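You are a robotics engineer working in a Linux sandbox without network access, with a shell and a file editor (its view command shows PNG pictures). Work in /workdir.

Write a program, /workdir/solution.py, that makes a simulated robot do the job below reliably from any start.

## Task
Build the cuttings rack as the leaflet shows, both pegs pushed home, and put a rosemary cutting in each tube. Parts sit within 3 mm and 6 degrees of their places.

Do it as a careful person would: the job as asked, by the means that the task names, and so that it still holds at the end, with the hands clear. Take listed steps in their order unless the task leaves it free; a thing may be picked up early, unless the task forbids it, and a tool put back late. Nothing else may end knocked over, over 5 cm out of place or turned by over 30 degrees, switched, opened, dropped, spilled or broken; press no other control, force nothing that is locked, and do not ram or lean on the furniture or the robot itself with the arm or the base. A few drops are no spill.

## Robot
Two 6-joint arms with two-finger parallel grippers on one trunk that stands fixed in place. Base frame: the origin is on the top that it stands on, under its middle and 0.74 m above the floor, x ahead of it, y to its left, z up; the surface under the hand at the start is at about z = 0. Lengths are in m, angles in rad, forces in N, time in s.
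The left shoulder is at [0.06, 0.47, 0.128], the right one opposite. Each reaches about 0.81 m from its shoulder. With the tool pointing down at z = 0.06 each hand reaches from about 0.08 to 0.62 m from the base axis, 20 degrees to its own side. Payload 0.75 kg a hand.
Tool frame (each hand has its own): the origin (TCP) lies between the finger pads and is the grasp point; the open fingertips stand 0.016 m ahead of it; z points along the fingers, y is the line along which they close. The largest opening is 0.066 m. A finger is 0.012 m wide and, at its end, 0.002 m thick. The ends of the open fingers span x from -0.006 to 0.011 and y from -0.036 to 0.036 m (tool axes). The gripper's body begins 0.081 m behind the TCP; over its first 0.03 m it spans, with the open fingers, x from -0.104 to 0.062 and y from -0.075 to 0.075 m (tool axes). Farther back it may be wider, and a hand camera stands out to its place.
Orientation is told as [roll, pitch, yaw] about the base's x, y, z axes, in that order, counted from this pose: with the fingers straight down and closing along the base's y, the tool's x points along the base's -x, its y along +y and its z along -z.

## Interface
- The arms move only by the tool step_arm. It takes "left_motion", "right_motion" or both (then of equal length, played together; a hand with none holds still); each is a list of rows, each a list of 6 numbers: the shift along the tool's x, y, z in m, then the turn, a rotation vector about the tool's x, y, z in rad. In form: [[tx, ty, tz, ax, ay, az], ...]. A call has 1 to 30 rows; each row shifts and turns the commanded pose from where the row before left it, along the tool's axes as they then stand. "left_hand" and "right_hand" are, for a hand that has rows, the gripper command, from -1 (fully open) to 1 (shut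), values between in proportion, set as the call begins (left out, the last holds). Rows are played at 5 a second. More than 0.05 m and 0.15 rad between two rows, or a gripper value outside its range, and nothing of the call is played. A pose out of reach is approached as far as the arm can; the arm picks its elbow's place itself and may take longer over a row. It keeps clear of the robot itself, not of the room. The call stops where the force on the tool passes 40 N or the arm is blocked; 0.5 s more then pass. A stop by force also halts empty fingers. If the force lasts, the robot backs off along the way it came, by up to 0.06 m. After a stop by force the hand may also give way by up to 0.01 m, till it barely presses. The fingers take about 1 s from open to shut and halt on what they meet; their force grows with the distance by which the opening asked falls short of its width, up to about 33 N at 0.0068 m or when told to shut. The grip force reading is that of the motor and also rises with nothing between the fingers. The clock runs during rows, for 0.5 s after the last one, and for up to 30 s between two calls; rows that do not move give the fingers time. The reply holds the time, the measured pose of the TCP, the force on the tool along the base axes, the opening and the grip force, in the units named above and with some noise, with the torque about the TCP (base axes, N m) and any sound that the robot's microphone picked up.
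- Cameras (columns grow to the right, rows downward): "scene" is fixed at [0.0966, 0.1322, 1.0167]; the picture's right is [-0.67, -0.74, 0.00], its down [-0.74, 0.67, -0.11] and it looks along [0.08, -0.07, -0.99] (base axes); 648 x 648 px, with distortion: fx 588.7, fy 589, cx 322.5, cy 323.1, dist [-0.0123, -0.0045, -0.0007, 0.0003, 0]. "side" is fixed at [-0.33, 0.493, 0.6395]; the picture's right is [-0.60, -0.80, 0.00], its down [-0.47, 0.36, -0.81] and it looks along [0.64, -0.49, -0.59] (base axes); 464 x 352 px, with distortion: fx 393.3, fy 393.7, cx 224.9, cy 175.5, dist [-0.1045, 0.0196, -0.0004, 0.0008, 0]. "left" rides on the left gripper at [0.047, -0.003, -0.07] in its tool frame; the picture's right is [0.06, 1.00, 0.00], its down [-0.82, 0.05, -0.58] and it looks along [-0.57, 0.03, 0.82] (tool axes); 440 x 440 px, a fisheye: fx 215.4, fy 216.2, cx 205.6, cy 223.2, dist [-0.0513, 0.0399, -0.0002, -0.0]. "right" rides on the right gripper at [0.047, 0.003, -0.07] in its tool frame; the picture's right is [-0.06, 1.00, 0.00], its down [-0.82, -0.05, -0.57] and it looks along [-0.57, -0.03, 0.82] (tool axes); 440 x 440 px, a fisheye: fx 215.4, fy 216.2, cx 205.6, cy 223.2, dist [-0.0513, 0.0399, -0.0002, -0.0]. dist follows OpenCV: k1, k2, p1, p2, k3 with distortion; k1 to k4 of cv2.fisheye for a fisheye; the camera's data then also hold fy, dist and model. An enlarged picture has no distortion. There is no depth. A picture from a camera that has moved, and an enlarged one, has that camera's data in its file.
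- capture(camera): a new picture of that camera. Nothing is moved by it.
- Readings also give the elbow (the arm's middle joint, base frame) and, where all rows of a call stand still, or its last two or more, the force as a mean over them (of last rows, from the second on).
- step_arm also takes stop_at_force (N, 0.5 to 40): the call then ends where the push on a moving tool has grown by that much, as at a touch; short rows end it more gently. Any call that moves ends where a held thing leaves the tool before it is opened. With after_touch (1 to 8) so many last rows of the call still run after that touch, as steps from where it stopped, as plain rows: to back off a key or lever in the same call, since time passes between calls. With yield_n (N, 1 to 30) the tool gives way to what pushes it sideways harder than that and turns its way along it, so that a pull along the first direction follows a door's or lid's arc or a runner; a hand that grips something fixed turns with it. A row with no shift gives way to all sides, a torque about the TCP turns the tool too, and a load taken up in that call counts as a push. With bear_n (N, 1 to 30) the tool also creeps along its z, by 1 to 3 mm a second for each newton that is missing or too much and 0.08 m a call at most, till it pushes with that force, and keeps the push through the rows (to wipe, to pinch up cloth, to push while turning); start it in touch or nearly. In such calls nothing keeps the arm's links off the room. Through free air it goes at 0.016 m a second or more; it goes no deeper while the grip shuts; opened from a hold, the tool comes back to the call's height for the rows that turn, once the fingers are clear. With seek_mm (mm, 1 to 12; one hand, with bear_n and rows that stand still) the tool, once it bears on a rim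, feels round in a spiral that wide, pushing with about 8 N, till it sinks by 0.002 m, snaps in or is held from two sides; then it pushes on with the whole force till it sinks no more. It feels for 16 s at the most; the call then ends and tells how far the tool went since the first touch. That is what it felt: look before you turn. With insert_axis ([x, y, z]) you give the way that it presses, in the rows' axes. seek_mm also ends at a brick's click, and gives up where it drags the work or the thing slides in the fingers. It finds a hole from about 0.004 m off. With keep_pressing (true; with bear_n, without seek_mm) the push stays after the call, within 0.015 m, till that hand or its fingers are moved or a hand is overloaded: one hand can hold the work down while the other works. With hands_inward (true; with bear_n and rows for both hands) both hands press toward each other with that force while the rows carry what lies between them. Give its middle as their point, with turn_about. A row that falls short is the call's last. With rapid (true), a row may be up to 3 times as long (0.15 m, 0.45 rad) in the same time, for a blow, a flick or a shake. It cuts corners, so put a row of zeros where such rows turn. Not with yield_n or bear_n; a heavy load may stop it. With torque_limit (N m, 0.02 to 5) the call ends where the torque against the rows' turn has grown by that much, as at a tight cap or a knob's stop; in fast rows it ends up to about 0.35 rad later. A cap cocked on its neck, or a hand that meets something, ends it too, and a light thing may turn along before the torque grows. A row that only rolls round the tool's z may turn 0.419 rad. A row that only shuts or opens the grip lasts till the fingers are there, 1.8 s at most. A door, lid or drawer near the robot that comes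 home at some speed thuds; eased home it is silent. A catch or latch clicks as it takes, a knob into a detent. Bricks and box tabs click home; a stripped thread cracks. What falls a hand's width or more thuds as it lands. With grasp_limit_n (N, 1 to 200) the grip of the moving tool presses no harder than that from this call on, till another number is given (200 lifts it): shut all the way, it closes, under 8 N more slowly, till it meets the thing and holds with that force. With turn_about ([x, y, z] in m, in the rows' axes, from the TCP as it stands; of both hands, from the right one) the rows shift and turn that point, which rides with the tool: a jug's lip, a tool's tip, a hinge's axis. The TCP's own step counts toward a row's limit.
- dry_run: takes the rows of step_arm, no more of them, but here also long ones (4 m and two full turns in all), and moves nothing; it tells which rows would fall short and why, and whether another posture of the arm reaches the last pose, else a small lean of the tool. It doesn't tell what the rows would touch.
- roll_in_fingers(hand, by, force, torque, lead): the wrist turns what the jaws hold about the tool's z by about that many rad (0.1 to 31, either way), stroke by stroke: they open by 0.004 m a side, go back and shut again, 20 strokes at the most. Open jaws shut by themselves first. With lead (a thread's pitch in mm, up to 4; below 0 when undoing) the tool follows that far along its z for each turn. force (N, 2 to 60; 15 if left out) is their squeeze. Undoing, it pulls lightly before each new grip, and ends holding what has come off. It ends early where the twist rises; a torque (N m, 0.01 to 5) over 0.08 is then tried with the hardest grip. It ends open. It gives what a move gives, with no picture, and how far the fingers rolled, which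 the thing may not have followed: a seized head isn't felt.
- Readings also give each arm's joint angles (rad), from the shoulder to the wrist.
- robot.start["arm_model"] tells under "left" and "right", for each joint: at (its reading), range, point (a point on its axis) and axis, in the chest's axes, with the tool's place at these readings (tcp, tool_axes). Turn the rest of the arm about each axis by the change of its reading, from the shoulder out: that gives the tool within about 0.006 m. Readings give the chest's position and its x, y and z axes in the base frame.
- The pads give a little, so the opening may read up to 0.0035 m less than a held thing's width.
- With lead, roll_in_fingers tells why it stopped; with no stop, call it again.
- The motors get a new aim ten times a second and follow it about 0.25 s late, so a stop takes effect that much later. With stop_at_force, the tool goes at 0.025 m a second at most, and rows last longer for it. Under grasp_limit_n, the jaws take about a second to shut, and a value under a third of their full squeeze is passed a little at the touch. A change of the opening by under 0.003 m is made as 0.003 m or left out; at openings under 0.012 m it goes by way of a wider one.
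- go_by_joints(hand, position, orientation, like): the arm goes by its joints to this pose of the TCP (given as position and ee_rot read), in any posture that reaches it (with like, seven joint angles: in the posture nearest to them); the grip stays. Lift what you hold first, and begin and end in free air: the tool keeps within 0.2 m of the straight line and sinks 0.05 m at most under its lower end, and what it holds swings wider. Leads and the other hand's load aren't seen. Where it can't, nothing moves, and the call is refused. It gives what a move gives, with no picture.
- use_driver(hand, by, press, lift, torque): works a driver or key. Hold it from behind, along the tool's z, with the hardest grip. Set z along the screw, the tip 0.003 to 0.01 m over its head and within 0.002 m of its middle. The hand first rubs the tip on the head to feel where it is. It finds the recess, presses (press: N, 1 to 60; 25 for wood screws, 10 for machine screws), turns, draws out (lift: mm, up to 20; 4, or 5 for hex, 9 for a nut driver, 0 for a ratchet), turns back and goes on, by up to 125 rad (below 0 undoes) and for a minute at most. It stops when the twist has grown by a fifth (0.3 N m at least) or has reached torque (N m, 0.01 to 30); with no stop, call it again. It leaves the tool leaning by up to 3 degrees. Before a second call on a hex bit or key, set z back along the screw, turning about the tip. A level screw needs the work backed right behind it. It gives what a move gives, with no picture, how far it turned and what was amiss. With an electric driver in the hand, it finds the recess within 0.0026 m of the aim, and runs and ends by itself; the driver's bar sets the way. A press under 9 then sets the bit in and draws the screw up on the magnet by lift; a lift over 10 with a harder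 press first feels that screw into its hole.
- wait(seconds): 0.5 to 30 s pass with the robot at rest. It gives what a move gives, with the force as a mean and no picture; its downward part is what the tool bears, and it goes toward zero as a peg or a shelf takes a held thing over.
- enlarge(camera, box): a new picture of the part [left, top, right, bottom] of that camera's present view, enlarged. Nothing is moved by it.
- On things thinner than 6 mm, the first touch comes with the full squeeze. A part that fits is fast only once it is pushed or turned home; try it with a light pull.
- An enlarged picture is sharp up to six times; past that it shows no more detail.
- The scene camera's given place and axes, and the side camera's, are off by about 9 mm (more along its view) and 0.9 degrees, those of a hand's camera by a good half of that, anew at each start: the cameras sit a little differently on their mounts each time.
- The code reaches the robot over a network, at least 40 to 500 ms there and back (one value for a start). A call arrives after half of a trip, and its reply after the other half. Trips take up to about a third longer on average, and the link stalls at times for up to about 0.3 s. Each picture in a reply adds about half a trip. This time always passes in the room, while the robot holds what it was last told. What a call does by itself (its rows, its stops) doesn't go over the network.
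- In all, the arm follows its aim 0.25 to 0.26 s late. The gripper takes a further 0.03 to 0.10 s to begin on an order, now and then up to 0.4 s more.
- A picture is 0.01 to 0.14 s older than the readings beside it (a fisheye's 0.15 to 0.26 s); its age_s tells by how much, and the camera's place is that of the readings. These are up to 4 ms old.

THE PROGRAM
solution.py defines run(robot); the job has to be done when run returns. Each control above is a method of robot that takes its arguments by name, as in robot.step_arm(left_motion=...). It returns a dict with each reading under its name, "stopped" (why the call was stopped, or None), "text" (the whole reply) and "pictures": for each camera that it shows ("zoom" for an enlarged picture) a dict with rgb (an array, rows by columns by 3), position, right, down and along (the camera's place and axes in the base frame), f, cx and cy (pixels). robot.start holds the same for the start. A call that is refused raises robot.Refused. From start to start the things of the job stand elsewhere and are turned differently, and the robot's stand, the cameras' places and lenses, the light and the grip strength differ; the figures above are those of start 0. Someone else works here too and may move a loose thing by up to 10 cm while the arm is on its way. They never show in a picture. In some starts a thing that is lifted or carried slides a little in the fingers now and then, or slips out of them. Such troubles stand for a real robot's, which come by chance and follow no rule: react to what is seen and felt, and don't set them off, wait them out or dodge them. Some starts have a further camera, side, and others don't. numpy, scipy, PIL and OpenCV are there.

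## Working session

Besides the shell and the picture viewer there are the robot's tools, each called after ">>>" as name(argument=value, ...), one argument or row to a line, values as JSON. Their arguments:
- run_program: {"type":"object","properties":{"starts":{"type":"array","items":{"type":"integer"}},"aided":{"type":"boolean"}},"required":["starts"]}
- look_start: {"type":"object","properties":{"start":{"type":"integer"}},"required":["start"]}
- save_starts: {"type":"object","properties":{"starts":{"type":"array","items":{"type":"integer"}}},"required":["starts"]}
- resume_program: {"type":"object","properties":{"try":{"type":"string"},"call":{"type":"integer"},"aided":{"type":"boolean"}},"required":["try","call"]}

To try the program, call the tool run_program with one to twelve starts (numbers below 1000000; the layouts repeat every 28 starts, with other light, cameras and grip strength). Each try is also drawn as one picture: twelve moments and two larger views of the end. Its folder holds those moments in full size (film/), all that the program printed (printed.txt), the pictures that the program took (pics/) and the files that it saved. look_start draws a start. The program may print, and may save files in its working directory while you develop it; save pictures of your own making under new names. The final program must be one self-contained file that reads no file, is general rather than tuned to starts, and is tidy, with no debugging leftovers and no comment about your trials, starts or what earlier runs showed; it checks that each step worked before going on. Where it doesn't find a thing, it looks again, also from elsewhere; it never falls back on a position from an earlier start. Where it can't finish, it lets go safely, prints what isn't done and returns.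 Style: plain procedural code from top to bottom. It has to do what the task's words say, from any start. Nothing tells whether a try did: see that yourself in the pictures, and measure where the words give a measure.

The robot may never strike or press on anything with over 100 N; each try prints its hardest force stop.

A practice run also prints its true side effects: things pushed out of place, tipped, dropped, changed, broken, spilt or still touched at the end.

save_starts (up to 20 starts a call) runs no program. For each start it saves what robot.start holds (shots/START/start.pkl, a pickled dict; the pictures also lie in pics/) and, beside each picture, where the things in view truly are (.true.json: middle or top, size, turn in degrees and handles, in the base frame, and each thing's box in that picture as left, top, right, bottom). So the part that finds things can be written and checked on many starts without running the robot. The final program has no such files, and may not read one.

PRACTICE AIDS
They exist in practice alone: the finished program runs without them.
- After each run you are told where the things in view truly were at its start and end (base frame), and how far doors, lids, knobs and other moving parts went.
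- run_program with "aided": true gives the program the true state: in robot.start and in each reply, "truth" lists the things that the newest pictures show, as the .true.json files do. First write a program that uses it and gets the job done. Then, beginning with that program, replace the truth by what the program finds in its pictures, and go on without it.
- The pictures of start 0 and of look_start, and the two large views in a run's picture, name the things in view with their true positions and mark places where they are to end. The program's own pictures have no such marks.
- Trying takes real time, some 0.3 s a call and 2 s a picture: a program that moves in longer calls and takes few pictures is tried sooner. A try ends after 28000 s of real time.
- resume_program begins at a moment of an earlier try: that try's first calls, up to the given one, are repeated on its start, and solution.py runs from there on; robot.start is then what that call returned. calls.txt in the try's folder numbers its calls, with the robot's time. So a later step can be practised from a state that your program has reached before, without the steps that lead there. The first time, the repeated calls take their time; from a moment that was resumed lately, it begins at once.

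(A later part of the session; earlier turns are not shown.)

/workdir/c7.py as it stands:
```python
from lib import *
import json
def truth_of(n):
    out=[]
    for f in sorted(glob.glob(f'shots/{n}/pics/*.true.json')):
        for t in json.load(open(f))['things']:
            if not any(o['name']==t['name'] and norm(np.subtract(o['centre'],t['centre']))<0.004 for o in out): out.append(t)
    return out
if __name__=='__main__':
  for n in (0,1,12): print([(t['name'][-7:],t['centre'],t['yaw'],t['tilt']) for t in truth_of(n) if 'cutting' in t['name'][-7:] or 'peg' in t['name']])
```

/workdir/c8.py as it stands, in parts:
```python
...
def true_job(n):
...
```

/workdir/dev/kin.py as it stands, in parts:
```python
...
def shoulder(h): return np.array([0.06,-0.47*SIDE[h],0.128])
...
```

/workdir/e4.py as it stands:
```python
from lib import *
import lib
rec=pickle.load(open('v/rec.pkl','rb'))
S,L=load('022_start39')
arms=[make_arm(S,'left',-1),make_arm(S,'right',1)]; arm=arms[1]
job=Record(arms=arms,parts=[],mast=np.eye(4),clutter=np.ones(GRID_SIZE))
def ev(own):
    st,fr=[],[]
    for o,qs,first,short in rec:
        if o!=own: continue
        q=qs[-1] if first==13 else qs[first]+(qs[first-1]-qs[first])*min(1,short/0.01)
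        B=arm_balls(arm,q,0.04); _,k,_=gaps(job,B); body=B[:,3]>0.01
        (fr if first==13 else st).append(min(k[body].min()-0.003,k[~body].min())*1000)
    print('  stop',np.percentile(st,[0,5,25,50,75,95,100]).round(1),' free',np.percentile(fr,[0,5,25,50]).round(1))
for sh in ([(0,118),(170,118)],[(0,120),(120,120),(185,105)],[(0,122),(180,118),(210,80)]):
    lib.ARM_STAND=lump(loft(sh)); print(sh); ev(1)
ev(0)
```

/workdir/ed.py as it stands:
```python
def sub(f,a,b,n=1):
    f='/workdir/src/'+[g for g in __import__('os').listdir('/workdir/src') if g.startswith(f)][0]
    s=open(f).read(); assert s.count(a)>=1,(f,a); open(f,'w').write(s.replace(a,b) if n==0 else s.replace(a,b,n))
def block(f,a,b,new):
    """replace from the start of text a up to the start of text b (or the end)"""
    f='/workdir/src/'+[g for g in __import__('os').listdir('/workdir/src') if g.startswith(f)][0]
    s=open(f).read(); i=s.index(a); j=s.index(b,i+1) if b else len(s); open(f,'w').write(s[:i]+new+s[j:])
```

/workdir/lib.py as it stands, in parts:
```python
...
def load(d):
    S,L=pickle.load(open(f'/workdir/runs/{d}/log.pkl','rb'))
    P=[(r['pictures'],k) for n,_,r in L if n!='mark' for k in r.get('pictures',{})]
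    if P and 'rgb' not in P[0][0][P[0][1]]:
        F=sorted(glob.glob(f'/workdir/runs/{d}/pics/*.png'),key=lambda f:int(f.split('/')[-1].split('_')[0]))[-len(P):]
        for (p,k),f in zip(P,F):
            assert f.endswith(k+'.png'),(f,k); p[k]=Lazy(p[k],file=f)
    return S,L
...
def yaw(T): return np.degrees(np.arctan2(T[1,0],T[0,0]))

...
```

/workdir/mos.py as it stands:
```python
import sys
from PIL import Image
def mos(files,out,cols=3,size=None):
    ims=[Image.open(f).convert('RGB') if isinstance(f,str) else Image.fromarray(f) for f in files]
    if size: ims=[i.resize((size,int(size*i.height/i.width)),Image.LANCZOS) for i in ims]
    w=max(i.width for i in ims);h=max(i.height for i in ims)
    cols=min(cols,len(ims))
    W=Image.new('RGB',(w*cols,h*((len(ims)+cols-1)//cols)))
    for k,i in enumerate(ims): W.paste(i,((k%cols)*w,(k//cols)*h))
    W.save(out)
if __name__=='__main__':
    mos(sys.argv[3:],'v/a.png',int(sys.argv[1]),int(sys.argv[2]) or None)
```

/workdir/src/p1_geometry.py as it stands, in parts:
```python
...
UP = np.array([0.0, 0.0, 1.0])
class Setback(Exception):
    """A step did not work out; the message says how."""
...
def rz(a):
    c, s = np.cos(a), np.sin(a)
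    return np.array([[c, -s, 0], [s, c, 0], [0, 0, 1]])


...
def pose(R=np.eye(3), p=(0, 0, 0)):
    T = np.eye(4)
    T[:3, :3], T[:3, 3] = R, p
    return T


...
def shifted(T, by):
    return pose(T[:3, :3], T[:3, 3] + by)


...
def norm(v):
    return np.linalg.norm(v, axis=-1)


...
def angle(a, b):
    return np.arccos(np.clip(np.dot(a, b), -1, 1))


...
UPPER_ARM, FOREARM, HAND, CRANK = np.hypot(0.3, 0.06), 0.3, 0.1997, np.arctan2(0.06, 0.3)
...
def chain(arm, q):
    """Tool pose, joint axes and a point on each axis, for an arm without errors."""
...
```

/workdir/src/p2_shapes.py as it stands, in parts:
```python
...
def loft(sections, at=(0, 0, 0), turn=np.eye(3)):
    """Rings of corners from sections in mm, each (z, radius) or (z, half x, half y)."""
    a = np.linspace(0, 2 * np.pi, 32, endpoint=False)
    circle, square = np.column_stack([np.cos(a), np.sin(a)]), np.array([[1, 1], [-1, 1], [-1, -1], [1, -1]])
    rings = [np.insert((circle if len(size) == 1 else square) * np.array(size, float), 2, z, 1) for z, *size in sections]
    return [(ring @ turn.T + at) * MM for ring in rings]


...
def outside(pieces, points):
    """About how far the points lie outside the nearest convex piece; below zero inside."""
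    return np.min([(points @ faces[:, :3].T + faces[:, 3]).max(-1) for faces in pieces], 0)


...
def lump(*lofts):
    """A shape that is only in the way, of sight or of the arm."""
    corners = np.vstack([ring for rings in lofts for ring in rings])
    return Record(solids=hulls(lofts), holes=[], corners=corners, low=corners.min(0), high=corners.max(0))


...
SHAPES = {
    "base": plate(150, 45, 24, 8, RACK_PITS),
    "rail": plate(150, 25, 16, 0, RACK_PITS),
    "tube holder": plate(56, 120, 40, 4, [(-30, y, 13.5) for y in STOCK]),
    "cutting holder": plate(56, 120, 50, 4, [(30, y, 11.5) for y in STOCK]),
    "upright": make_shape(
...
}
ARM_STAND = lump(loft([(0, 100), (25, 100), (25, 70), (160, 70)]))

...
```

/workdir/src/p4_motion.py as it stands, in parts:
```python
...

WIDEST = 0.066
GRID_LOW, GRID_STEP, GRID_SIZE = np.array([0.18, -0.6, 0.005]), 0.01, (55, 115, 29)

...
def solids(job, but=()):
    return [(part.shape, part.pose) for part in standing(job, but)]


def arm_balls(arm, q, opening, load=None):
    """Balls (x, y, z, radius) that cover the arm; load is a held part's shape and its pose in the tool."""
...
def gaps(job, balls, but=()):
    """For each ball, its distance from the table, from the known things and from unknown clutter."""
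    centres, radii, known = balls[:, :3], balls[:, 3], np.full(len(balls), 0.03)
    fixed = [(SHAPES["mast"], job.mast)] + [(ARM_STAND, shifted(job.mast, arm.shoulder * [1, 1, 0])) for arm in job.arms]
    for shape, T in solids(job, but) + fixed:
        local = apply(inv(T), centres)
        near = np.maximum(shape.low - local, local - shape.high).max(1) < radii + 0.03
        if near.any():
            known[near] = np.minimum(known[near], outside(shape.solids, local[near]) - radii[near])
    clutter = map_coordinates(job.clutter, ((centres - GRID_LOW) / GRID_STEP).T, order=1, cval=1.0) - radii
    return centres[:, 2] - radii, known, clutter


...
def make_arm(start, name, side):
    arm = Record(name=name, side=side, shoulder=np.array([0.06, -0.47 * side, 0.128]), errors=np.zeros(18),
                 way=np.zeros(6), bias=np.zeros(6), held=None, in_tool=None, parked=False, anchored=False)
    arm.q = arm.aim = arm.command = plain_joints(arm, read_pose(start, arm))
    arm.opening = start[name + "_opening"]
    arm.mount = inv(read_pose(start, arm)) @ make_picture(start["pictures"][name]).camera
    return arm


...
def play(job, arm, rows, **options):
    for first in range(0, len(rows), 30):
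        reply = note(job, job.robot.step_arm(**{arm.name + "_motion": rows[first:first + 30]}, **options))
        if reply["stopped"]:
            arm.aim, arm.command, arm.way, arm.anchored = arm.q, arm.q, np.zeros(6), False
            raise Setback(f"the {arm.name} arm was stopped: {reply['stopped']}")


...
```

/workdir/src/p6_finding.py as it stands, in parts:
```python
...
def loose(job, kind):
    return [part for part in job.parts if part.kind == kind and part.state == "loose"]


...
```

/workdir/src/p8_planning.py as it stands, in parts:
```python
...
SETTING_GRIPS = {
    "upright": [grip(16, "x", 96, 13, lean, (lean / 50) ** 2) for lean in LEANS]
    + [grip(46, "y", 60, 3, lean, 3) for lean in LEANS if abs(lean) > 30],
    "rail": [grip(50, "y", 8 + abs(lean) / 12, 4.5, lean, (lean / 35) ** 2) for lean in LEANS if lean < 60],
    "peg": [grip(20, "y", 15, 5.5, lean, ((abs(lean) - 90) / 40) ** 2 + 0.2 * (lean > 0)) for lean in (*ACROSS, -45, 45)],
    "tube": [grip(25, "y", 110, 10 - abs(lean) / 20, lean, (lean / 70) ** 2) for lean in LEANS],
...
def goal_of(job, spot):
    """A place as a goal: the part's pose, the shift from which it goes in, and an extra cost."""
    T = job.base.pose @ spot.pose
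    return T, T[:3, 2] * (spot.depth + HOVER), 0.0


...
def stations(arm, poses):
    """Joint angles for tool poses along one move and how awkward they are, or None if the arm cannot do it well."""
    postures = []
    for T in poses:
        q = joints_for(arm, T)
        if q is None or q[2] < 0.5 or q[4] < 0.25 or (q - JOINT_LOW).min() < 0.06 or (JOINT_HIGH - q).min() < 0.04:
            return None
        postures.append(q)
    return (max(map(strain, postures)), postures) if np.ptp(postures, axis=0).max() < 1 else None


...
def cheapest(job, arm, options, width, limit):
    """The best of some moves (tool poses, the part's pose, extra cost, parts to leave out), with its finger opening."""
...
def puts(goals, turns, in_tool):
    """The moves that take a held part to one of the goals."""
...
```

```bash
cd /workdir; cp -r src src_bak4; python - <<'E'
from ed import *
sub('p2','ARM_STAND = lump(loft([(0, 100), (25, 100), (25, 70), (160, 70)]))','ARM_STAND = lump(loft([(0, 113), (120, 113), (175, 100)]))')
sub('p4','''    fixed = [(SHAPES["mast"], job.mast)] + [(ARM_STAND, shifted(job.mast, arm.shoulder * [1, 1, 0])) for arm in job.arms]
    for shape, T in solids(job, but) + fixed:
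''','''    body = [(SHAPES["mast"], job.mast)] + [(ARM_STAND, shifted(job.mast, arm.shoulder * [1, 1, 0])) for arm in job.arms]
    for (shape, T), margin in [(thing, 0.0) for thing in solids(job, but)] + [(thing, BODY_MARGIN) for thing in body]:
''')
sub('p4','outside(shape.solids, local[near]) - radii[near])','outside(shape.solids, local[near]) - radii[near] - margin)')
sub('p4','WIDEST = 0.066\n','WIDEST, BODY_MARGIN = 0.066, 0.007\n')
sub('p4','''        if reply["stopped"]:
            arm.aim, arm.command, arm.way, arm.anchored = arm.q, arm.q, np.zeros(6), False
            raise Setback(f"the {arm.name} arm was stopped: {reply['stopped']}")
''','''        if reply["stopped"] or "out of reach" in reply["text"]:
            arm.aim, arm.command, arm.way, arm.bias, arm.anchored = arm.q, arm.q, np.zeros(6), np.zeros(6), False
            arm.stops.append(arm.q)
            raise Setback(f"the {arm.name} arm was stopped: {reply['stopped'] or 'out of reach'}")
''')
sub('p4','parked=False, anchored=False)','parked=False, anchored=False, stops=[])')
sub('p8','''    return (max(map(strain, postures)), postures) if np.ptp(postures, axis=0).max() < 1 else None
''','''    stops = sum(np.abs(postures - stop).max(1).min() < 0.25 for stop in arm.stops)
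    return (max(map(strain, postures)) + 3 * stops, postures) if np.ptp(postures, axis=0).max() < 1 else None
''')
E
(python c12.py $(seq 0 13) > v/c12a.txt 2>&1 &) ; timeout 570 python c12.py $(seq 14 27) > v/c12b.txt 2>&1; cat v/c12a.txt v/c12b.txt
```

```text
0 uL45:3.4 [6.2->L90w28:1.1 0s] cR60:1.9 [30.0->R90w14:1.2 3s] cL60:0.2 [30.0->R90w14:1.4 3s] cR60:0.3 [30.0->R90w14:2.0 3s] cR60:0.3 press 0.1r0 press 0.3r0 20s
1 [4.0->L90w28:1.7 1s] cL75:1.0 [30.0->R90w14:3.1 7s] cL60:0.9 cR75:2.8 [30.0->R90w14:7.1 7s] cL60:2.3 press 0.5r3 press 0.5l3 22s
2 uL45:3.5 [9.2->L90w28:2.2 1s] cR60:1.9 [30.0->R75w29:1.0 2s] cR60:0.7 cR75:1.4 cR75:1.9 press 0.0l0 press 0.1l0 6s
3 [30.0->L90w28:1.3 1s] cR60:1.5 cR60:3.1 cR60:3.0 cR75:1.3 press 0.1l0 press 0.1r0 4s
4 pL90:2.6 cL75:0.5 cL75:1.2 [30.0->R120w29:1.1 4s] cL60:0.3 cR75:1.7 press 0.1l0 press 0.2l1 7s
5 EARLY[Rw14:1.3 [ 0.315 -0.05 ]] pL90:2.7 cL75:0.6 cR75:1.3 cR90:2.5 [8.3->R90w29:0.9 4s] cR60:0.2 press 0.0r0 press 0.1r0 14s
6 [30.0->L90w28:1.3 1s] cL75:0.4 cR60:0.6 cL60:0.8 cR60:1.3 press 0.1l0 press 0.2r1 4s
7 cR60:0.4 cR75:1.0 cR90:1.6 [5.1->R90w29:0.9 3s] cR60:0.1 press 0.2r1 press 0.1r0 8s
8 [30.0->L90w28:1.3 1s] cR60:1.2 [30.0->R105w29:0.7 4s] cL60:0.6 [30.0->R105w29:1.7 6s] cR60:0.3 [30.0->R90w14:2.0 7s] cR60:0.3 press 0.1l0 press 0.0r0 24s
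9 [30.0->L90w28:1.8 1s] cR75:0.8 cR75:1.1 cR45:2.1 [3.8->R105w29:0.6 3s] cR60:0.2 press 0.0r0 press 0.1r0 8s
10 pL45:3.6 cL60:0.9 cR60:1.0 cR75:3.0 [30.0->R90w14:1.3 4s] cR60:0.2 press 0.1l0 press 0.0r0 11s
11 [6.7->L90w28:1.8 1s] cR60:0.3 [5.0->R90w14:1.5 6s] cR60:0.2 [30.0->R105w29:1.6 6s] cR75:1.0 [30.0->R90w14:2.4 6s] cR75:0.2 press 0.0l0 press 0.0r0 28s
12 P!![[0.24, 0.43]] cL60:0.3 cR60:1.3 cL60:2.2 cR45:2.3 press 0.0l0 press 0.1l0 7s
13 [30.0->L90w28:1.3 1s] cR75:1.2 cR90:2.3 [5.0->R90w14:2.1 4s] cR60:0.3 [7.0->R90w14:2.5 4s] cR60:0.2 press 0.0r0 press 0.1r0 17s
14 [30.0->L90w28:0.6 1s] cR60:2.0 cR60:3.1 [3.6->R90w14:1.5 3s] cR60:0.2 [30.0->R90w14:2.7 4s] cL60:0.6 press 0.0r0 press 0.0l0 14s
15 P!![[0.25, 0.32], [0.28, -0.14]] [30.0->L90w28:0.8 0s] cR60:0.8 cR75:1.0 cR60:1.2 [4.9->R90w14:1.7 5s] cR60:0.4 press 0.1l0 press 0.7r3 14s
16 [7.3->L90w28:0.8 1s] cL75:2.4 [5.3->R90w29:0.7 2s] cR60:0.2 [5.3->R90w14:1.4 3s] cR60:0.2 [5.3->R90w14:2.9 4s] cR60:0.2 press 0.1l0 press 0.0l0 17s
17 cL75:0.2 cR60:0.5 [30.0->R90w29:0.8 3s] cL60:0.4 [30.0->R90w14:1.7 5s] cR60:0.4 press 0.0l0 press 0.0l0 13s
18 [30.0->L90w28:1.6 1s] cR60:1.4 [4.4->R90w29:0.6 4s] cR60:0.2 [30.0->L90w14:1.4 6s] cR60:0.2 [30.0->R90w14:1.6 6s] cR60:0.2 press 0.1l0 press 0.1r0 25s
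19 [30.0->L90w28:1.0 1s] cR60:0.9 cR60:1.3 cR60:3.1 cR75:1.1 press 0.1r1 press 0.1l0 5s
20 pL60:2.6 cL75:0.3 [18.2->R105w29:1.0 4s] cL60:0.3 [30.0->R90w14:1.8 5s] cL60:0.5 [30.0->R90w14:2.0 4s] cR75:0.5 press 0.1l0 press 0.1r0 23s
21 cR75:2.2 cR90:2.9 [4.3->R90w14:1.3 4s] cR60:0.3 cR75:2.9 press 0.0r0 press 0.0r0 10s
22 [30.0->L90w28:0.8 0s] cL60:0.6 cR60:0.6 [30.0->R120w29:1.1 2s] cL60:0.3 [30.0->L120w29:1.8 2s] cL60:0.3 press 0.0l0 press 0.1l1 9s
23 P!![[0.26, 0.42]] cL60:0.1 cR60:3.1 [6.2->R120w29:1.4 2s] cL60:0.2 [30.0->R90w14:2.0 2s] cL60:0.4 press 2.8l4 press 0.1l0 11s
24 [30.0->L90w28:1.0 0s] cL75:1.2 cR60:1.2 [30.0->R75w29:1.1 2s] cR60:0.7 [30.0->R90w29:1.1 2s] cR60:0.4 press 0.0l0 press 0.0l0 9s
25 [5.7->R105w29:0.5 2s] cL60:0.1 [5.7->R90w14:1.4 4s] cR60:0.3 [5.7->R90w14:1.5 4s] cR60:0.3 [5.8->R90w14:1.6 4s] cR75:0.4 press 0.0r0 press 0.1l0 22s
26 [30.0->L90w28:1.8 1s] cL75:0.7 [4.4->R75w29:0.5 2s] cR60:0.2 cR75:2.7 cR75:2.6 press 0.1l0 press 0.1r0 9s
27 [5.3->L90w28:2.6 1s] cL75:0.4 cR60:0.8 cR60:3.2 cR75:1.8 press 0.1l0 press 0.2r1 4s
```

```bash
cd /workdir; cat > e2.py <<'E'
from lib import *
rec=pickle.load(open('v/rec.pkl','rb'))
S,L=load('022_start39')
arms=[make_arm(S,'left',-1),make_arm(S,'right',1)]; arm=arms[1]
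free=[];edge=[]
for o,qs,first,short in rec:
    if not o: continue
    for q in qs[:first]: free.append(q)
    if first<13: edge.append(qs[first]+(qs[first-1]-qs[first])*min(1,short/0.01))
def loc(q,rot_=0):
    B=arm_balls(arm,q,0.066)[:-9]; P=B[:,:3]-arm.shoulder*[1,1,0]
    if rot_: P=P@rz(q[0])
    return P,B[:,3]
im=np.full((900,1800,3),255,np.uint8)
for R,ox in ((0,300),(1,1200)):
  for q in free:
    P,r=loc(q,R)
    for p,rr in zip(P,r):
        if p[2]-rr<0.14:
            cv2.circle(im,(int(ox+p[0]*2500),int(550-p[1]*2500)),1 if rr<0.01 else int(2500*np.sqrt(max(0,rr**2-max(0,p[2]-0.14)**2))),(0,150,0) if rr<0.01 else (0,0,255),-1 if rr<0.01 else 1)
  for q in edge:
    P,r=loc(q,R); d=np.hypot(P[:,0],P[:,1])-r+10*np.maximum(0,P[:,2]-r-0.14); i=d.argmin(); p=P[i]; p=p*(1-r[i]/np.hypot(*p[:2]))
    if P[i,2]-r[i]<0.14: cv2.circle(im,(int(ox+p[0]*2500),int(550-p[1]*2500)),4,(255,0,0) if r[i]<0.01 else (0,0,0),-1)
  cv2.circle(im,(ox,550),250,(0,0,0)); cv2.circle(im,(ox,550),175,(0,0,0))
cv2.imwrite('v/a.png',im[...,::-1])
E
python e2.py
```

```text
(no output)
```

View /workdir/v/a.png

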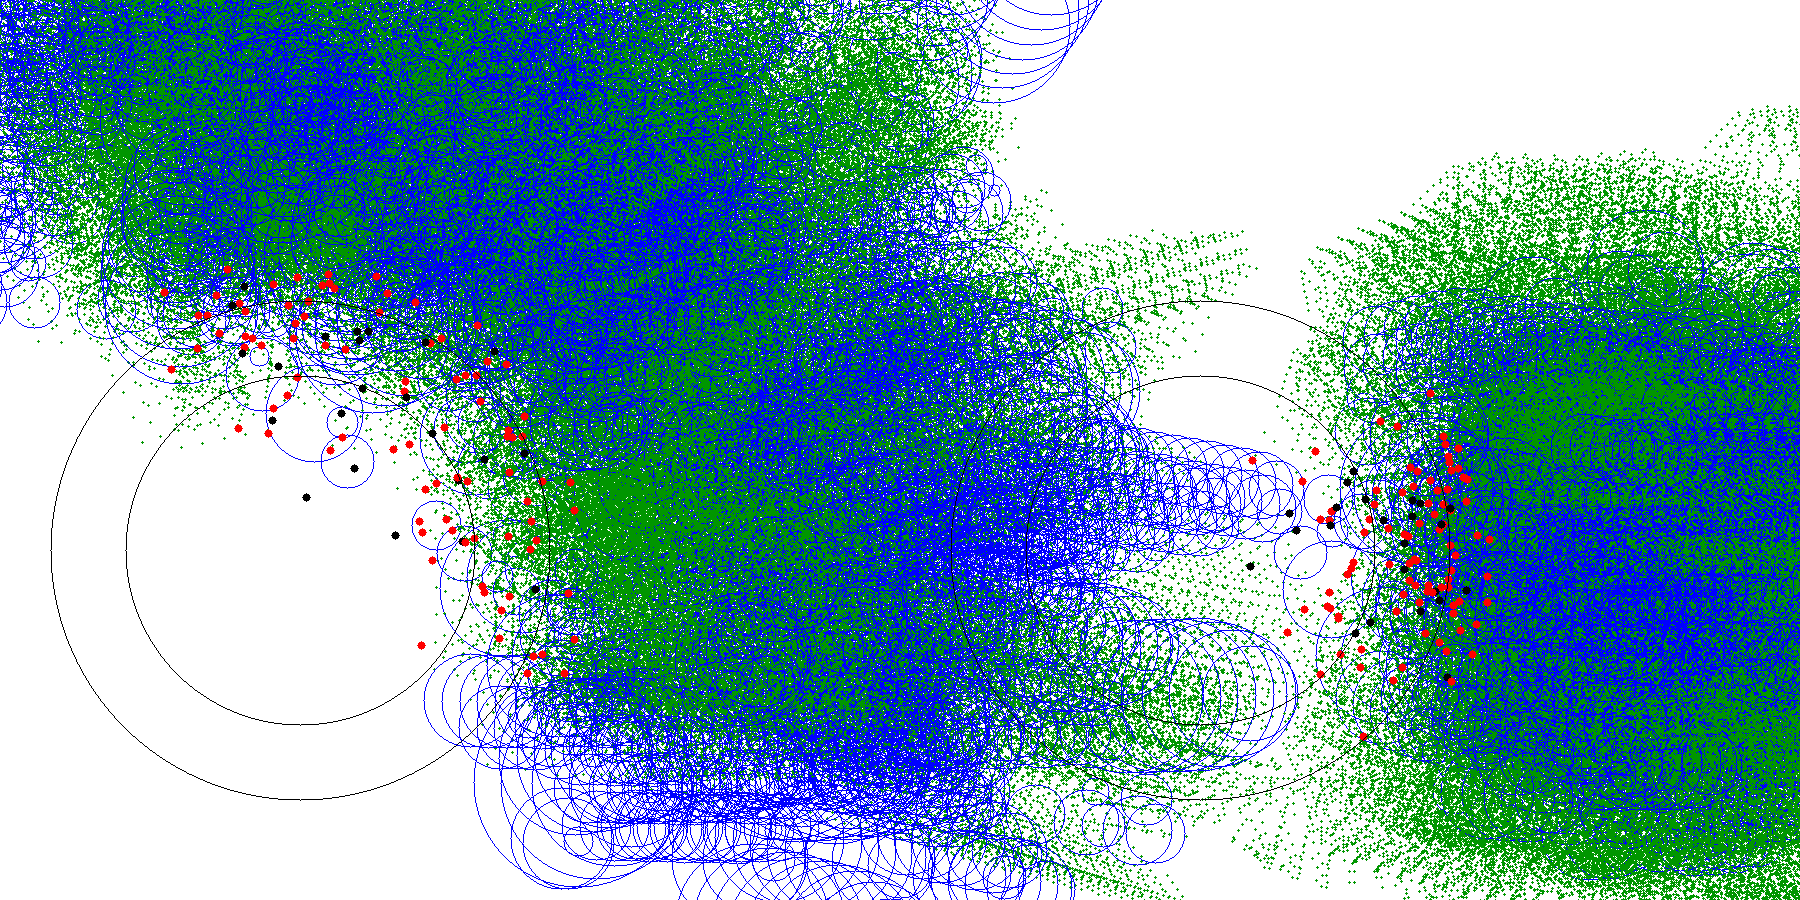

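```bash
cd /workdir; cat > e5.py <<'E'
from lib import *
from scipy.optimize import least_squares
rec=pickle.load(open('v/rec.pkl','rb'))
S,L=load('022_start39')
arms=[make_arm(S,'left',-1),make_arm(S,'right',1)]; arm=arms[1]
free=[];edge=[]
for o,qs,first,short in rec:
    if not o: continue
    if first==13: free.append(qs[-1])
    else: edge.append(qs[first]+(qs[first-1]-qs[first])*min(1,short/0.01))
TE=np.array([chain(arm,q)[0] for q in edge]); TF=np.array([chain(arm,q)[0] for q in free])
E=np.array(edge); 
print('q2 at edge',np.percentile(E[:,2],[0,5,25,50,75,100]),'free',np.percentile(np.array(free)[:,2],[0,5,25,50,75,100]))
for q,T in sorted(zip(edge,TE),key=lambda a:a[0][2])[::3]:
    P=T[:3,3]-arm.shoulder*[1,1,0]; w=P-T[:3,2]*HAND
    B=arm_balls(arm,q,0.066)[:-9]; Q=B[:,:3]-arm.shoulder*[1,1,0]; low=Q[:,2]-B[:,3]<0.14
    print(q.round(2),'tcp r %.3f z %.3f'%(np.hypot(*P[:2]),P[2]),'minr low %.3f'%((np.hypot(Q[:,0],Q[:,1])-B[:,3])[low].min() if low.any() else 9),'d shoulder %.3f'%(norm(B[:,:3]-arm.shoulder)-B[:,3]).min())
E
python e5.py
```

```text
q2 at edge [2.328 2.403 2.54  2.615 2.677 2.818] free [1.959 2.254 2.448 2.569 2.687 2.875]
[-0.22  0.08  2.33  0.04  1.48 -2.19] tcp r 0.149 z 0.053 minr low 0.116 d shoulder 0.127
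[ 2.   -0.11  2.36 -0.07  1.55  1.99] tcp r 0.139 z 0.087 minr low 0.102 d shoulder 0.106
[ 1.06 -0.14  2.4  -0.06  1.55  0.02] tcp r 0.125 z 0.086 minr low 0.108 d shoulder 0.120
[ 0.68 -0.26  2.42  0.09  1.38  1.03] tcp r 0.156 z 0.084 minr low 0.111 d shoulder 0.112
[ 1.84 -0.21  2.43 -0.06  1.5   1.58] tcp r 0.126 z 0.086 minr low 0.087 d shoulder 0.091
[ 1.23 -0.34  2.45 -0.17  1.43  2.49] tcp r 0.140 z 0.094 minr low 0.100 d shoulder 0.100
[ 1.48 -0.31  2.47  0.16  1.39  2.15] tcp r 0.141 z 0.085 minr low 0.107 d shoulder 0.105
[ 0.22 -0.41  2.49  0.28  1.62  2.68] tcp r 0.108 z 0.118 minr low 0.096 d shoulder 0.101
[ 2.42 -0.17  2.52 -0.39  1.43 -2.68] tcp r 0.135 z 0.073 minr low 0.117 d shoulder 0.091
[ 0.73 -0.43  2.54  0.02  1.2   2.05] tcp r 0.155 z 0.075 minr low 0.096 d shoulder 0.096
[ 2.35 -0.62  2.54 -0.24  1.58  2.43] tcp r 0.100 z 0.122 minr low 0.055 d shoulder 0.055
[ 1.9  -0.67  2.56 -0.04  1.28 -1.23] tcp r 0.141 z 0.107 minr low 0.084 d shoulder 0.080
[ 0.59 -0.37  2.57  0.41  1.24  0.32] tcp r 0.160 z 0.076 minr low 0.099 d shoulder 0.100
[ 0.59 -0.63  2.57  0.01  1.3   1.49] tcp r 0.130 z 0.098 minr low 0.076 d shoulder 0.077
[ 0.43 -0.64  2.59 -0.01  1.26 -0.33] tcp r 0.135 z 0.094 minr low 0.106 d shoulder 0.088
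[-0.21 -0.42  2.6   0.09  1.08  0.59] tcp r 0.158 z 0.058 minr low 0.106 d shoulder 0.107
[ 0.01 -0.48  2.6   0.09  1.17 -0.67] tcp r 0.142 z 0.069 minr low 0.096 d shoulder 0.098
[ 2.18 -0.6   2.61 -0.48  1.62  2.4 ] tcp r 0.115 z 0.126 minr low 0.057 d shoulder 0.059
[-0.56 -0.5   2.61  0.43  1.26  0.48] tcp r 0.153 z 0.086 minr low 0.084 d shoulder 0.085
[ 0.61 -0.16  2.61 -0.79  0.8  -2.27] tcp r 0.236 z 0.031 minr low 0.098 d shoulder 0.099
[ 0.88 -0.79  2.63 -0.03  1.28  1.9 ] tcp r 0.124 z 0.103 minr low 0.061 d shoulder 0.060
[ 0.35 -0.55  2.63  0.1   1.01 -1.16] tcp r 0.166 z 0.069 minr low 0.095 d shoulder 0.095
[ 0.01 -0.83  2.64 -0.1   1.34  0.16] tcp r 0.112 z 0.105 minr low 0.093 d shoulder 0.064
[ 1.28 -0.57  2.64 -0.21  1.16 -2.3 ] tcp r 0.140 z 0.073 minr low 0.094 d shoulder 0.074
[ 1.01 -0.6   2.65  0.06  1.03 -2.41] tcp r 0.159 z 0.072 minr low 0.093 d shoulder 0.093
[ 0.07 -0.65  2.65  0.22  1.06 -1.94] tcp r 0.160 z 0.082 minr low 0.089 d shoulder 0.079
[-0.58 -0.9   2.66  0.23  1.26  0.45] tcp r 0.128 z 0.110 minr low 0.062 d shoulder 0.063
[ 1.54 -0.5   2.67 -0.03  0.94  1.05] tcp r 0.163 z 0.052 minr low 0.092 d shoulder 0.092
[-0.52 -0.68  2.67  0.29  1.12 -1.46] tcp r 0.150 z 0.084 minr low 0.074 d shoulder 0.075
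[ 0.87 -0.7   2.68 -0.47  1.67  0.58] tcp r 0.098 z 0.122 minr low 0.056 d shoulder 0.056
[ 0.97 -0.3   2.69 -0.45  1.21 -2.04] tcp r 0.128 z 0.046 minr low 0.057 d shoulder 0.057
[ 0.71 -0.86  2.69 -0.14  1.19 -2.29] tcp r 0.128 z 0.095 minr low 0.070 d shoulder 0.065
[ 1.7  -0.75  2.7  -0.21  1.02 -0.46] tcp r 0.159 z 0.084 minr low 0.088 d shoulder 0.088
[-0.11 -0.99  2.71  0.42  1.37  0.13] tcp r 0.121 z 0.115 minr low 0.050 d shoulder 0.050
[ 0.11 -0.65  2.72  0.62  1.15  0.48] tcp r 0.167 z 0.090 minr low 0.069 d shoulder 0.071
[ 1.41 -0.93  2.73 -0.27  1.17 -0.21] tcp r 0.133 z 0.097 minr low 0.069 d shoulder 0.067
[ 2.12 -1.03  2.77 -0.4   1.08  2.49] tcp r 0.151 z 0.108 minr low 0.062 d shoulder 0.053
[ 1.82 -0.71  2.78  0.11  0.7   1.54] tcp r 0.188 z 0.066 minr low 0.082 d shoulder 0.082
[-0.23 -1.07  2.82  0.6   1.2   0.4 ] tcp r 0.149 z 0.109 minr low 0.039 d shoulder 0.042
```

```bash
cd /workdir; cat >> e5.py <<'E'
print()
def BB(Q,op): return np.array([arm_balls(arm,q,op)[:-9] for q in Q])
from scipy.optimize import differential_evolution
for op in (0.066,):
  BE,BF=BB(edge,op),BB(free,op)
  for B in (BE,BF): B[...,:2]-=arm.shoulder[:2]
  def sd(a,b): return np.hypot(np.maximum(a,0),np.maximum(b,0))+np.minimum(np.maximum(a,b),0)
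  def dist(B,p,box):
    r=np.hypot(B[...,0],B[...,1]); r1=np.maximum(np.abs(B[...,0]),np.abs(B[...,1])) if box else r
    return (np.minimum(sd(r1-p[0],B[...,2]-p[1]),sd(r-p[2],B[...,2]-p[3]))-B[...,3]).min(1)-p[4]
  for box in (0,1):
    f=lambda p:np.abs(dist(BE,p,box)).mean()+np.maximum(0,-dist(BF,p,box)).mean()
    r=differential_evolution(f,[(0.03,0.14),(0.0,0.14),(0.0,0.1),(0.05,0.25),(0,0.04)],seed=0,maxiter=40,popsize=10)
    print(op,box,r.x,r.fun,np.percentile(dist(BE,r.x,box)*1000,[0,5,25,50,75,95,100]),np.percentile(dist(BF,r.x,box)*1000,[0,5,25]))
E
python e5.py | tail -3
```

```text
0.066 0 [0.112 0.087 0.04  0.15  0.   ] 0.003260193738178157 [-14.839  -5.224  -1.502   0.199   2.656   5.862  15.268] [-14.207  -0.636   6.937]
0.066 1 [0.03  0.135 0.1   0.074 0.014] 0.0037031125042334815 [-11.251  -6.649  -2.002   0.691   3.42    6.69   14.95 ] [-13.7    -1.703   6.816]
```

```bash
cd /workdir; python - <<'E'
from ed import *
sub('p2','loft([(0, 113), (120, 113), (175, 100)])','loft([(0, 108), (83, 108), (83, 60), (155, 60)])')
sub('p4','0.066, 0.007','0.066, 0.005')
E
sed -i 's/arm_balls(arm,q,0.04)/arm_balls(arm,q,0.066)/; /^for sh in/,+1d' e4.py; cat >> e4.py <<'E'
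ev(1)
B=arm_balls(arm,np.array([1.436,-0.505,2.822,-0.755,0.915,1.491]),0.045); print(gaps(job,B)[1].min())
E
python e4.py; (python c12.py 12 15 > v/c12a.txt 2>&1 &) ; timeout 570 python c12.py 23 11 > v/c12b.txt 2>&1; cat v/c12a.txt v/c12b.txt
```

```text
  stop [-30.6 -20.2  -8.8  -5.3  -3.1   0.    1.3]  free [-15.   -9.8   0.9   9. ]
  stop [-32.8 -16.6  -8.3  -2.7   0.8   3.5   5.1]  free [-28.4  -8.7  -0.3  11.3]
-0.015593142419863405
12 [30.0->L90w28:1.0 1s] cL60:0.3 cR60:1.3 cL60:2.2 cR45:2.3 press 0.0l0 press 0.1l0 6s
15 P!![[0.25, 0.32], [0.28, -0.14]] [30.0->L90w28:0.8 0s] cR60:0.8 cR75:1.0 cR60:1.2 [4.9->R90w14:1.7 5s] cR60:0.4 press 0.1l0 press 0.6r3 13s
23 [30.0->L90w28:1.4 1s] cL60:0.1 cR60:3.0 [6.2->R120w29:1.4 2s] cL60:0.2 [30.0->R90w14:2.0 2s] cL60:0.4 press 0.7l3 press 0.1l0 8s
11 [6.7->L90w28:1.8 1s] cR60:0.3 [5.0->R90w14:1.5 5s] cR60:0.2 [30.0->R105w29:1.5 5s] cR75:1.0 [30.0->R90w14:2.4 6s] cR75:0.2 press 0.0l0 press 0.0r0 26s
```

```bash
cd /workdir; cat c8.py | head -40; cat > e6.py <<'E'
from c8 import *
import lib
for mg in (0.0,0.003,0.005):
    lib.BODY_MARGIN=mg
    job=true_job(15)
    for s in job.places[:3]:
        p=loose(job,s.kind)[0]; p.pose=job.base.pose@s.pose; p.state='set'; s.part=p
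    print(mg,job.base.pose[:3,3],yaw(job.base.pose))
    for spot in job.places[3:5]:
        print(' goal',goal_of(job,spot)[0][:3,3],goal_of(job,spot)[0][:3,2])
        for hold in SETTING_GRIPS['peg']:
            for arm in job.arms:
                c=cheapest(job,arm,puts([goal_of(job,spot)],4,hold.in_tool),hold.width,60)
                if c.pose is not None: print('   ',arm.name,round(np.degrees(angle(hold.in_tool[:3,2],-UP))),hold.in_tool[0,2].round(2),round(hold.cost,2),round(c.cost,2))
E
python e6.py
```

```text
from lib import *
from c7 import truth_of
def true_job(n):
    S=pickle.load(open(f'shots/{n}/start.pkl','rb')); job=job_for(S,[]); tr=truth_of(n); filled=np.zeros(GRID_SIZE,bool)
    pts=GRID_LOW + GRID_STEP * np.moveaxis(np.indices(GRID_SIZE), 0, -1)
    def add(kind,R,c): 
        sh=SHAPES[kind]; job.parts.append(Record(kind=kind,shape=sh,pose=pose(R,np.array(c)-R@((sh.low+sh.high)/2)),state='loose'))
    ups=[t for t in tr if t['name']=='oak upright']; H={}
    for t in ups:
        left=t['centre'][2]<0.085; H[left]=np.array(t['centre'])*[1,1,0]+([-0.06,0.03,0] if left else [-0.06,-0.03,0])
    for left in (True,False):
        if left not in H: H[left]=H[not left]+[0,0.49 if left else -0.49,0]
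        R=rz(-np.pi/2); k='tube holder' if left else 'cutting holder'; add(k,R,H[left]+[0,0,0.02 if left else 0.025]); h=job.parts[-1]
        for kind in ('upright','tube'):
            for at in STOCKED.get((k,kind),[]): job.parts.append(Record(kind=kind,shape=SHAPES[kind],pose=h.pose@pose(p=np.array(at)*MM),state='loose'))
    for t in tr:
        a=np.radians(t['yaw'])
        if t['name']=='slate base': add('base',rz(a),t['centre']); job.base=job.parts[-1]; job.base.state='set'
        if t['name']=='oak rail': add('rail',rz(a),t['centre'])
        if t['name']=='walnut peg': add('peg',rz(a-np.pi/2)@ry(np.pi/2),t['centre'])
        if t['name']=='corked cutting': add('cutting',rz(a-np.pi/2)@ry(np.pi/2) if t['tilt']>45 else np.eye(3),[*t['centre'][:2],0.0145 if t['tilt']>45 else t['centre'][2]])
        if t['name']=='rack leaflet': add('leaflet',rz(a),t['centre'])
    c=H[False]; add('tank',np.eye(3),[c[0]+0.083,c[1]-0.16,0.05])
    if not loose(job,'leaflet'):
        pic=make_picture(S['pictures']['scene']); T=next(sweep(pic,'leaflet',grid(*BEHIND,0.07),0.035,[])); job.parts.append(make_part('leaflet',T))
    for dx,dy,r,h in ((0.118,-0.25,0.04,0.04),(0.123,-0.34,0.04,0.04),(-0.03,-0.3,0.09,0.04)):
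        filled|=(norm(pts[...,:2]-c[:2]-(dx,dy))<r)&(pts[...,2]<h)
    job.clutter = GRID_STEP * np.where(filled, 0.5 - distance_transform_edt(filled), distance_transform_edt(~filled) - 0.5)
    return job
0.0 [0.165 0.076 0.   ] -106.0
 goal [0.175 0.203 0.105] [-0.961  0.276  0.   ]
    left 120 -0.87 0.56 0.72
    left 105 -0.97 0.14 0.42
    left 90 -1.0 0.0 0.21
    left 75 -0.97 0.14 0.11
    left 60 -0.87 0.56 0.1
    left 60 0.87 0.76 0.14
    left 75 0.97 0.34 0.07
    left 90 1.0 0.2 0.04
    left 105 0.97 0.34 0.03
    left 120 0.87 0.76 0.46
    left 45 -0.71 1.27 0.17
    left 45 0.71 1.47 0.28
 goal [ 0.107 -0.037  0.105] [-0.961  0.276  0.   ]
    right 120 -0.87 0.56 0.34
    left 105 0.97 0.34 1.85
    right 105 0.97 0.34 1.63
    right 120 0.87 0.76 0.51
0.003 [0.165 0.076 0.   ] -106.0
 goal [0.175 0.203 0.105] [-0.961  0.276  0.   ]
    left 120 -0.87 0.56 0.72
    left 105 -0.97 0.14 0.42
    left 90 -1.0 0.0 0.21
    left 75 -0.97 0.14 0.11
    left 60 -0.87 0.56 0.1
    left 60 0.87 0.76 0.14
    left 75 0.97 0.34 0.07
    left 90 1.0 0.2 0.04
    left 105 0.97 0.34 0.03
    left 120 0.87 0.76 0.46
    left 45 -0.71 1.27 0.17
    left 45 0.71 1.47 0.28
 goal [ 0.107 -0.037  0.105] [-0.961  0.276  0.   ]
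    right 120 -0.87 0.56 2.05
    left 105 0.97 0.34 3.89
    right 105 0.97 0.34 3.66
    right 120 0.87 0.76 1.93
0.005 [0.165 0.076 0.   ] -106.0
 goal [0.175 0.203 0.105] [-0.961  0.276  0.   ]
    left 120 -0.87 0.56 0.72
    left 105 -0.97 0.14 0.42
    left 90 -1.0 0.0 0.21
    left 75 -0.97 0.14 0.11
    left 60 -0.87 0.56 0.1
    left 60 0.87 0.76 0.14
    left 75 0.97 0.34 0.07
    left 90 1.0 0.2 0.04
    left 105 0.97 0.34 0.03
    left 120 0.87 0.76 0.46
    left 45 -0.71 1.27 0.17
    left 45 0.71 1.47 0.28
 goal [ 0.107 -0.037  0.105] [-0.961  0.276  0.   ]
```

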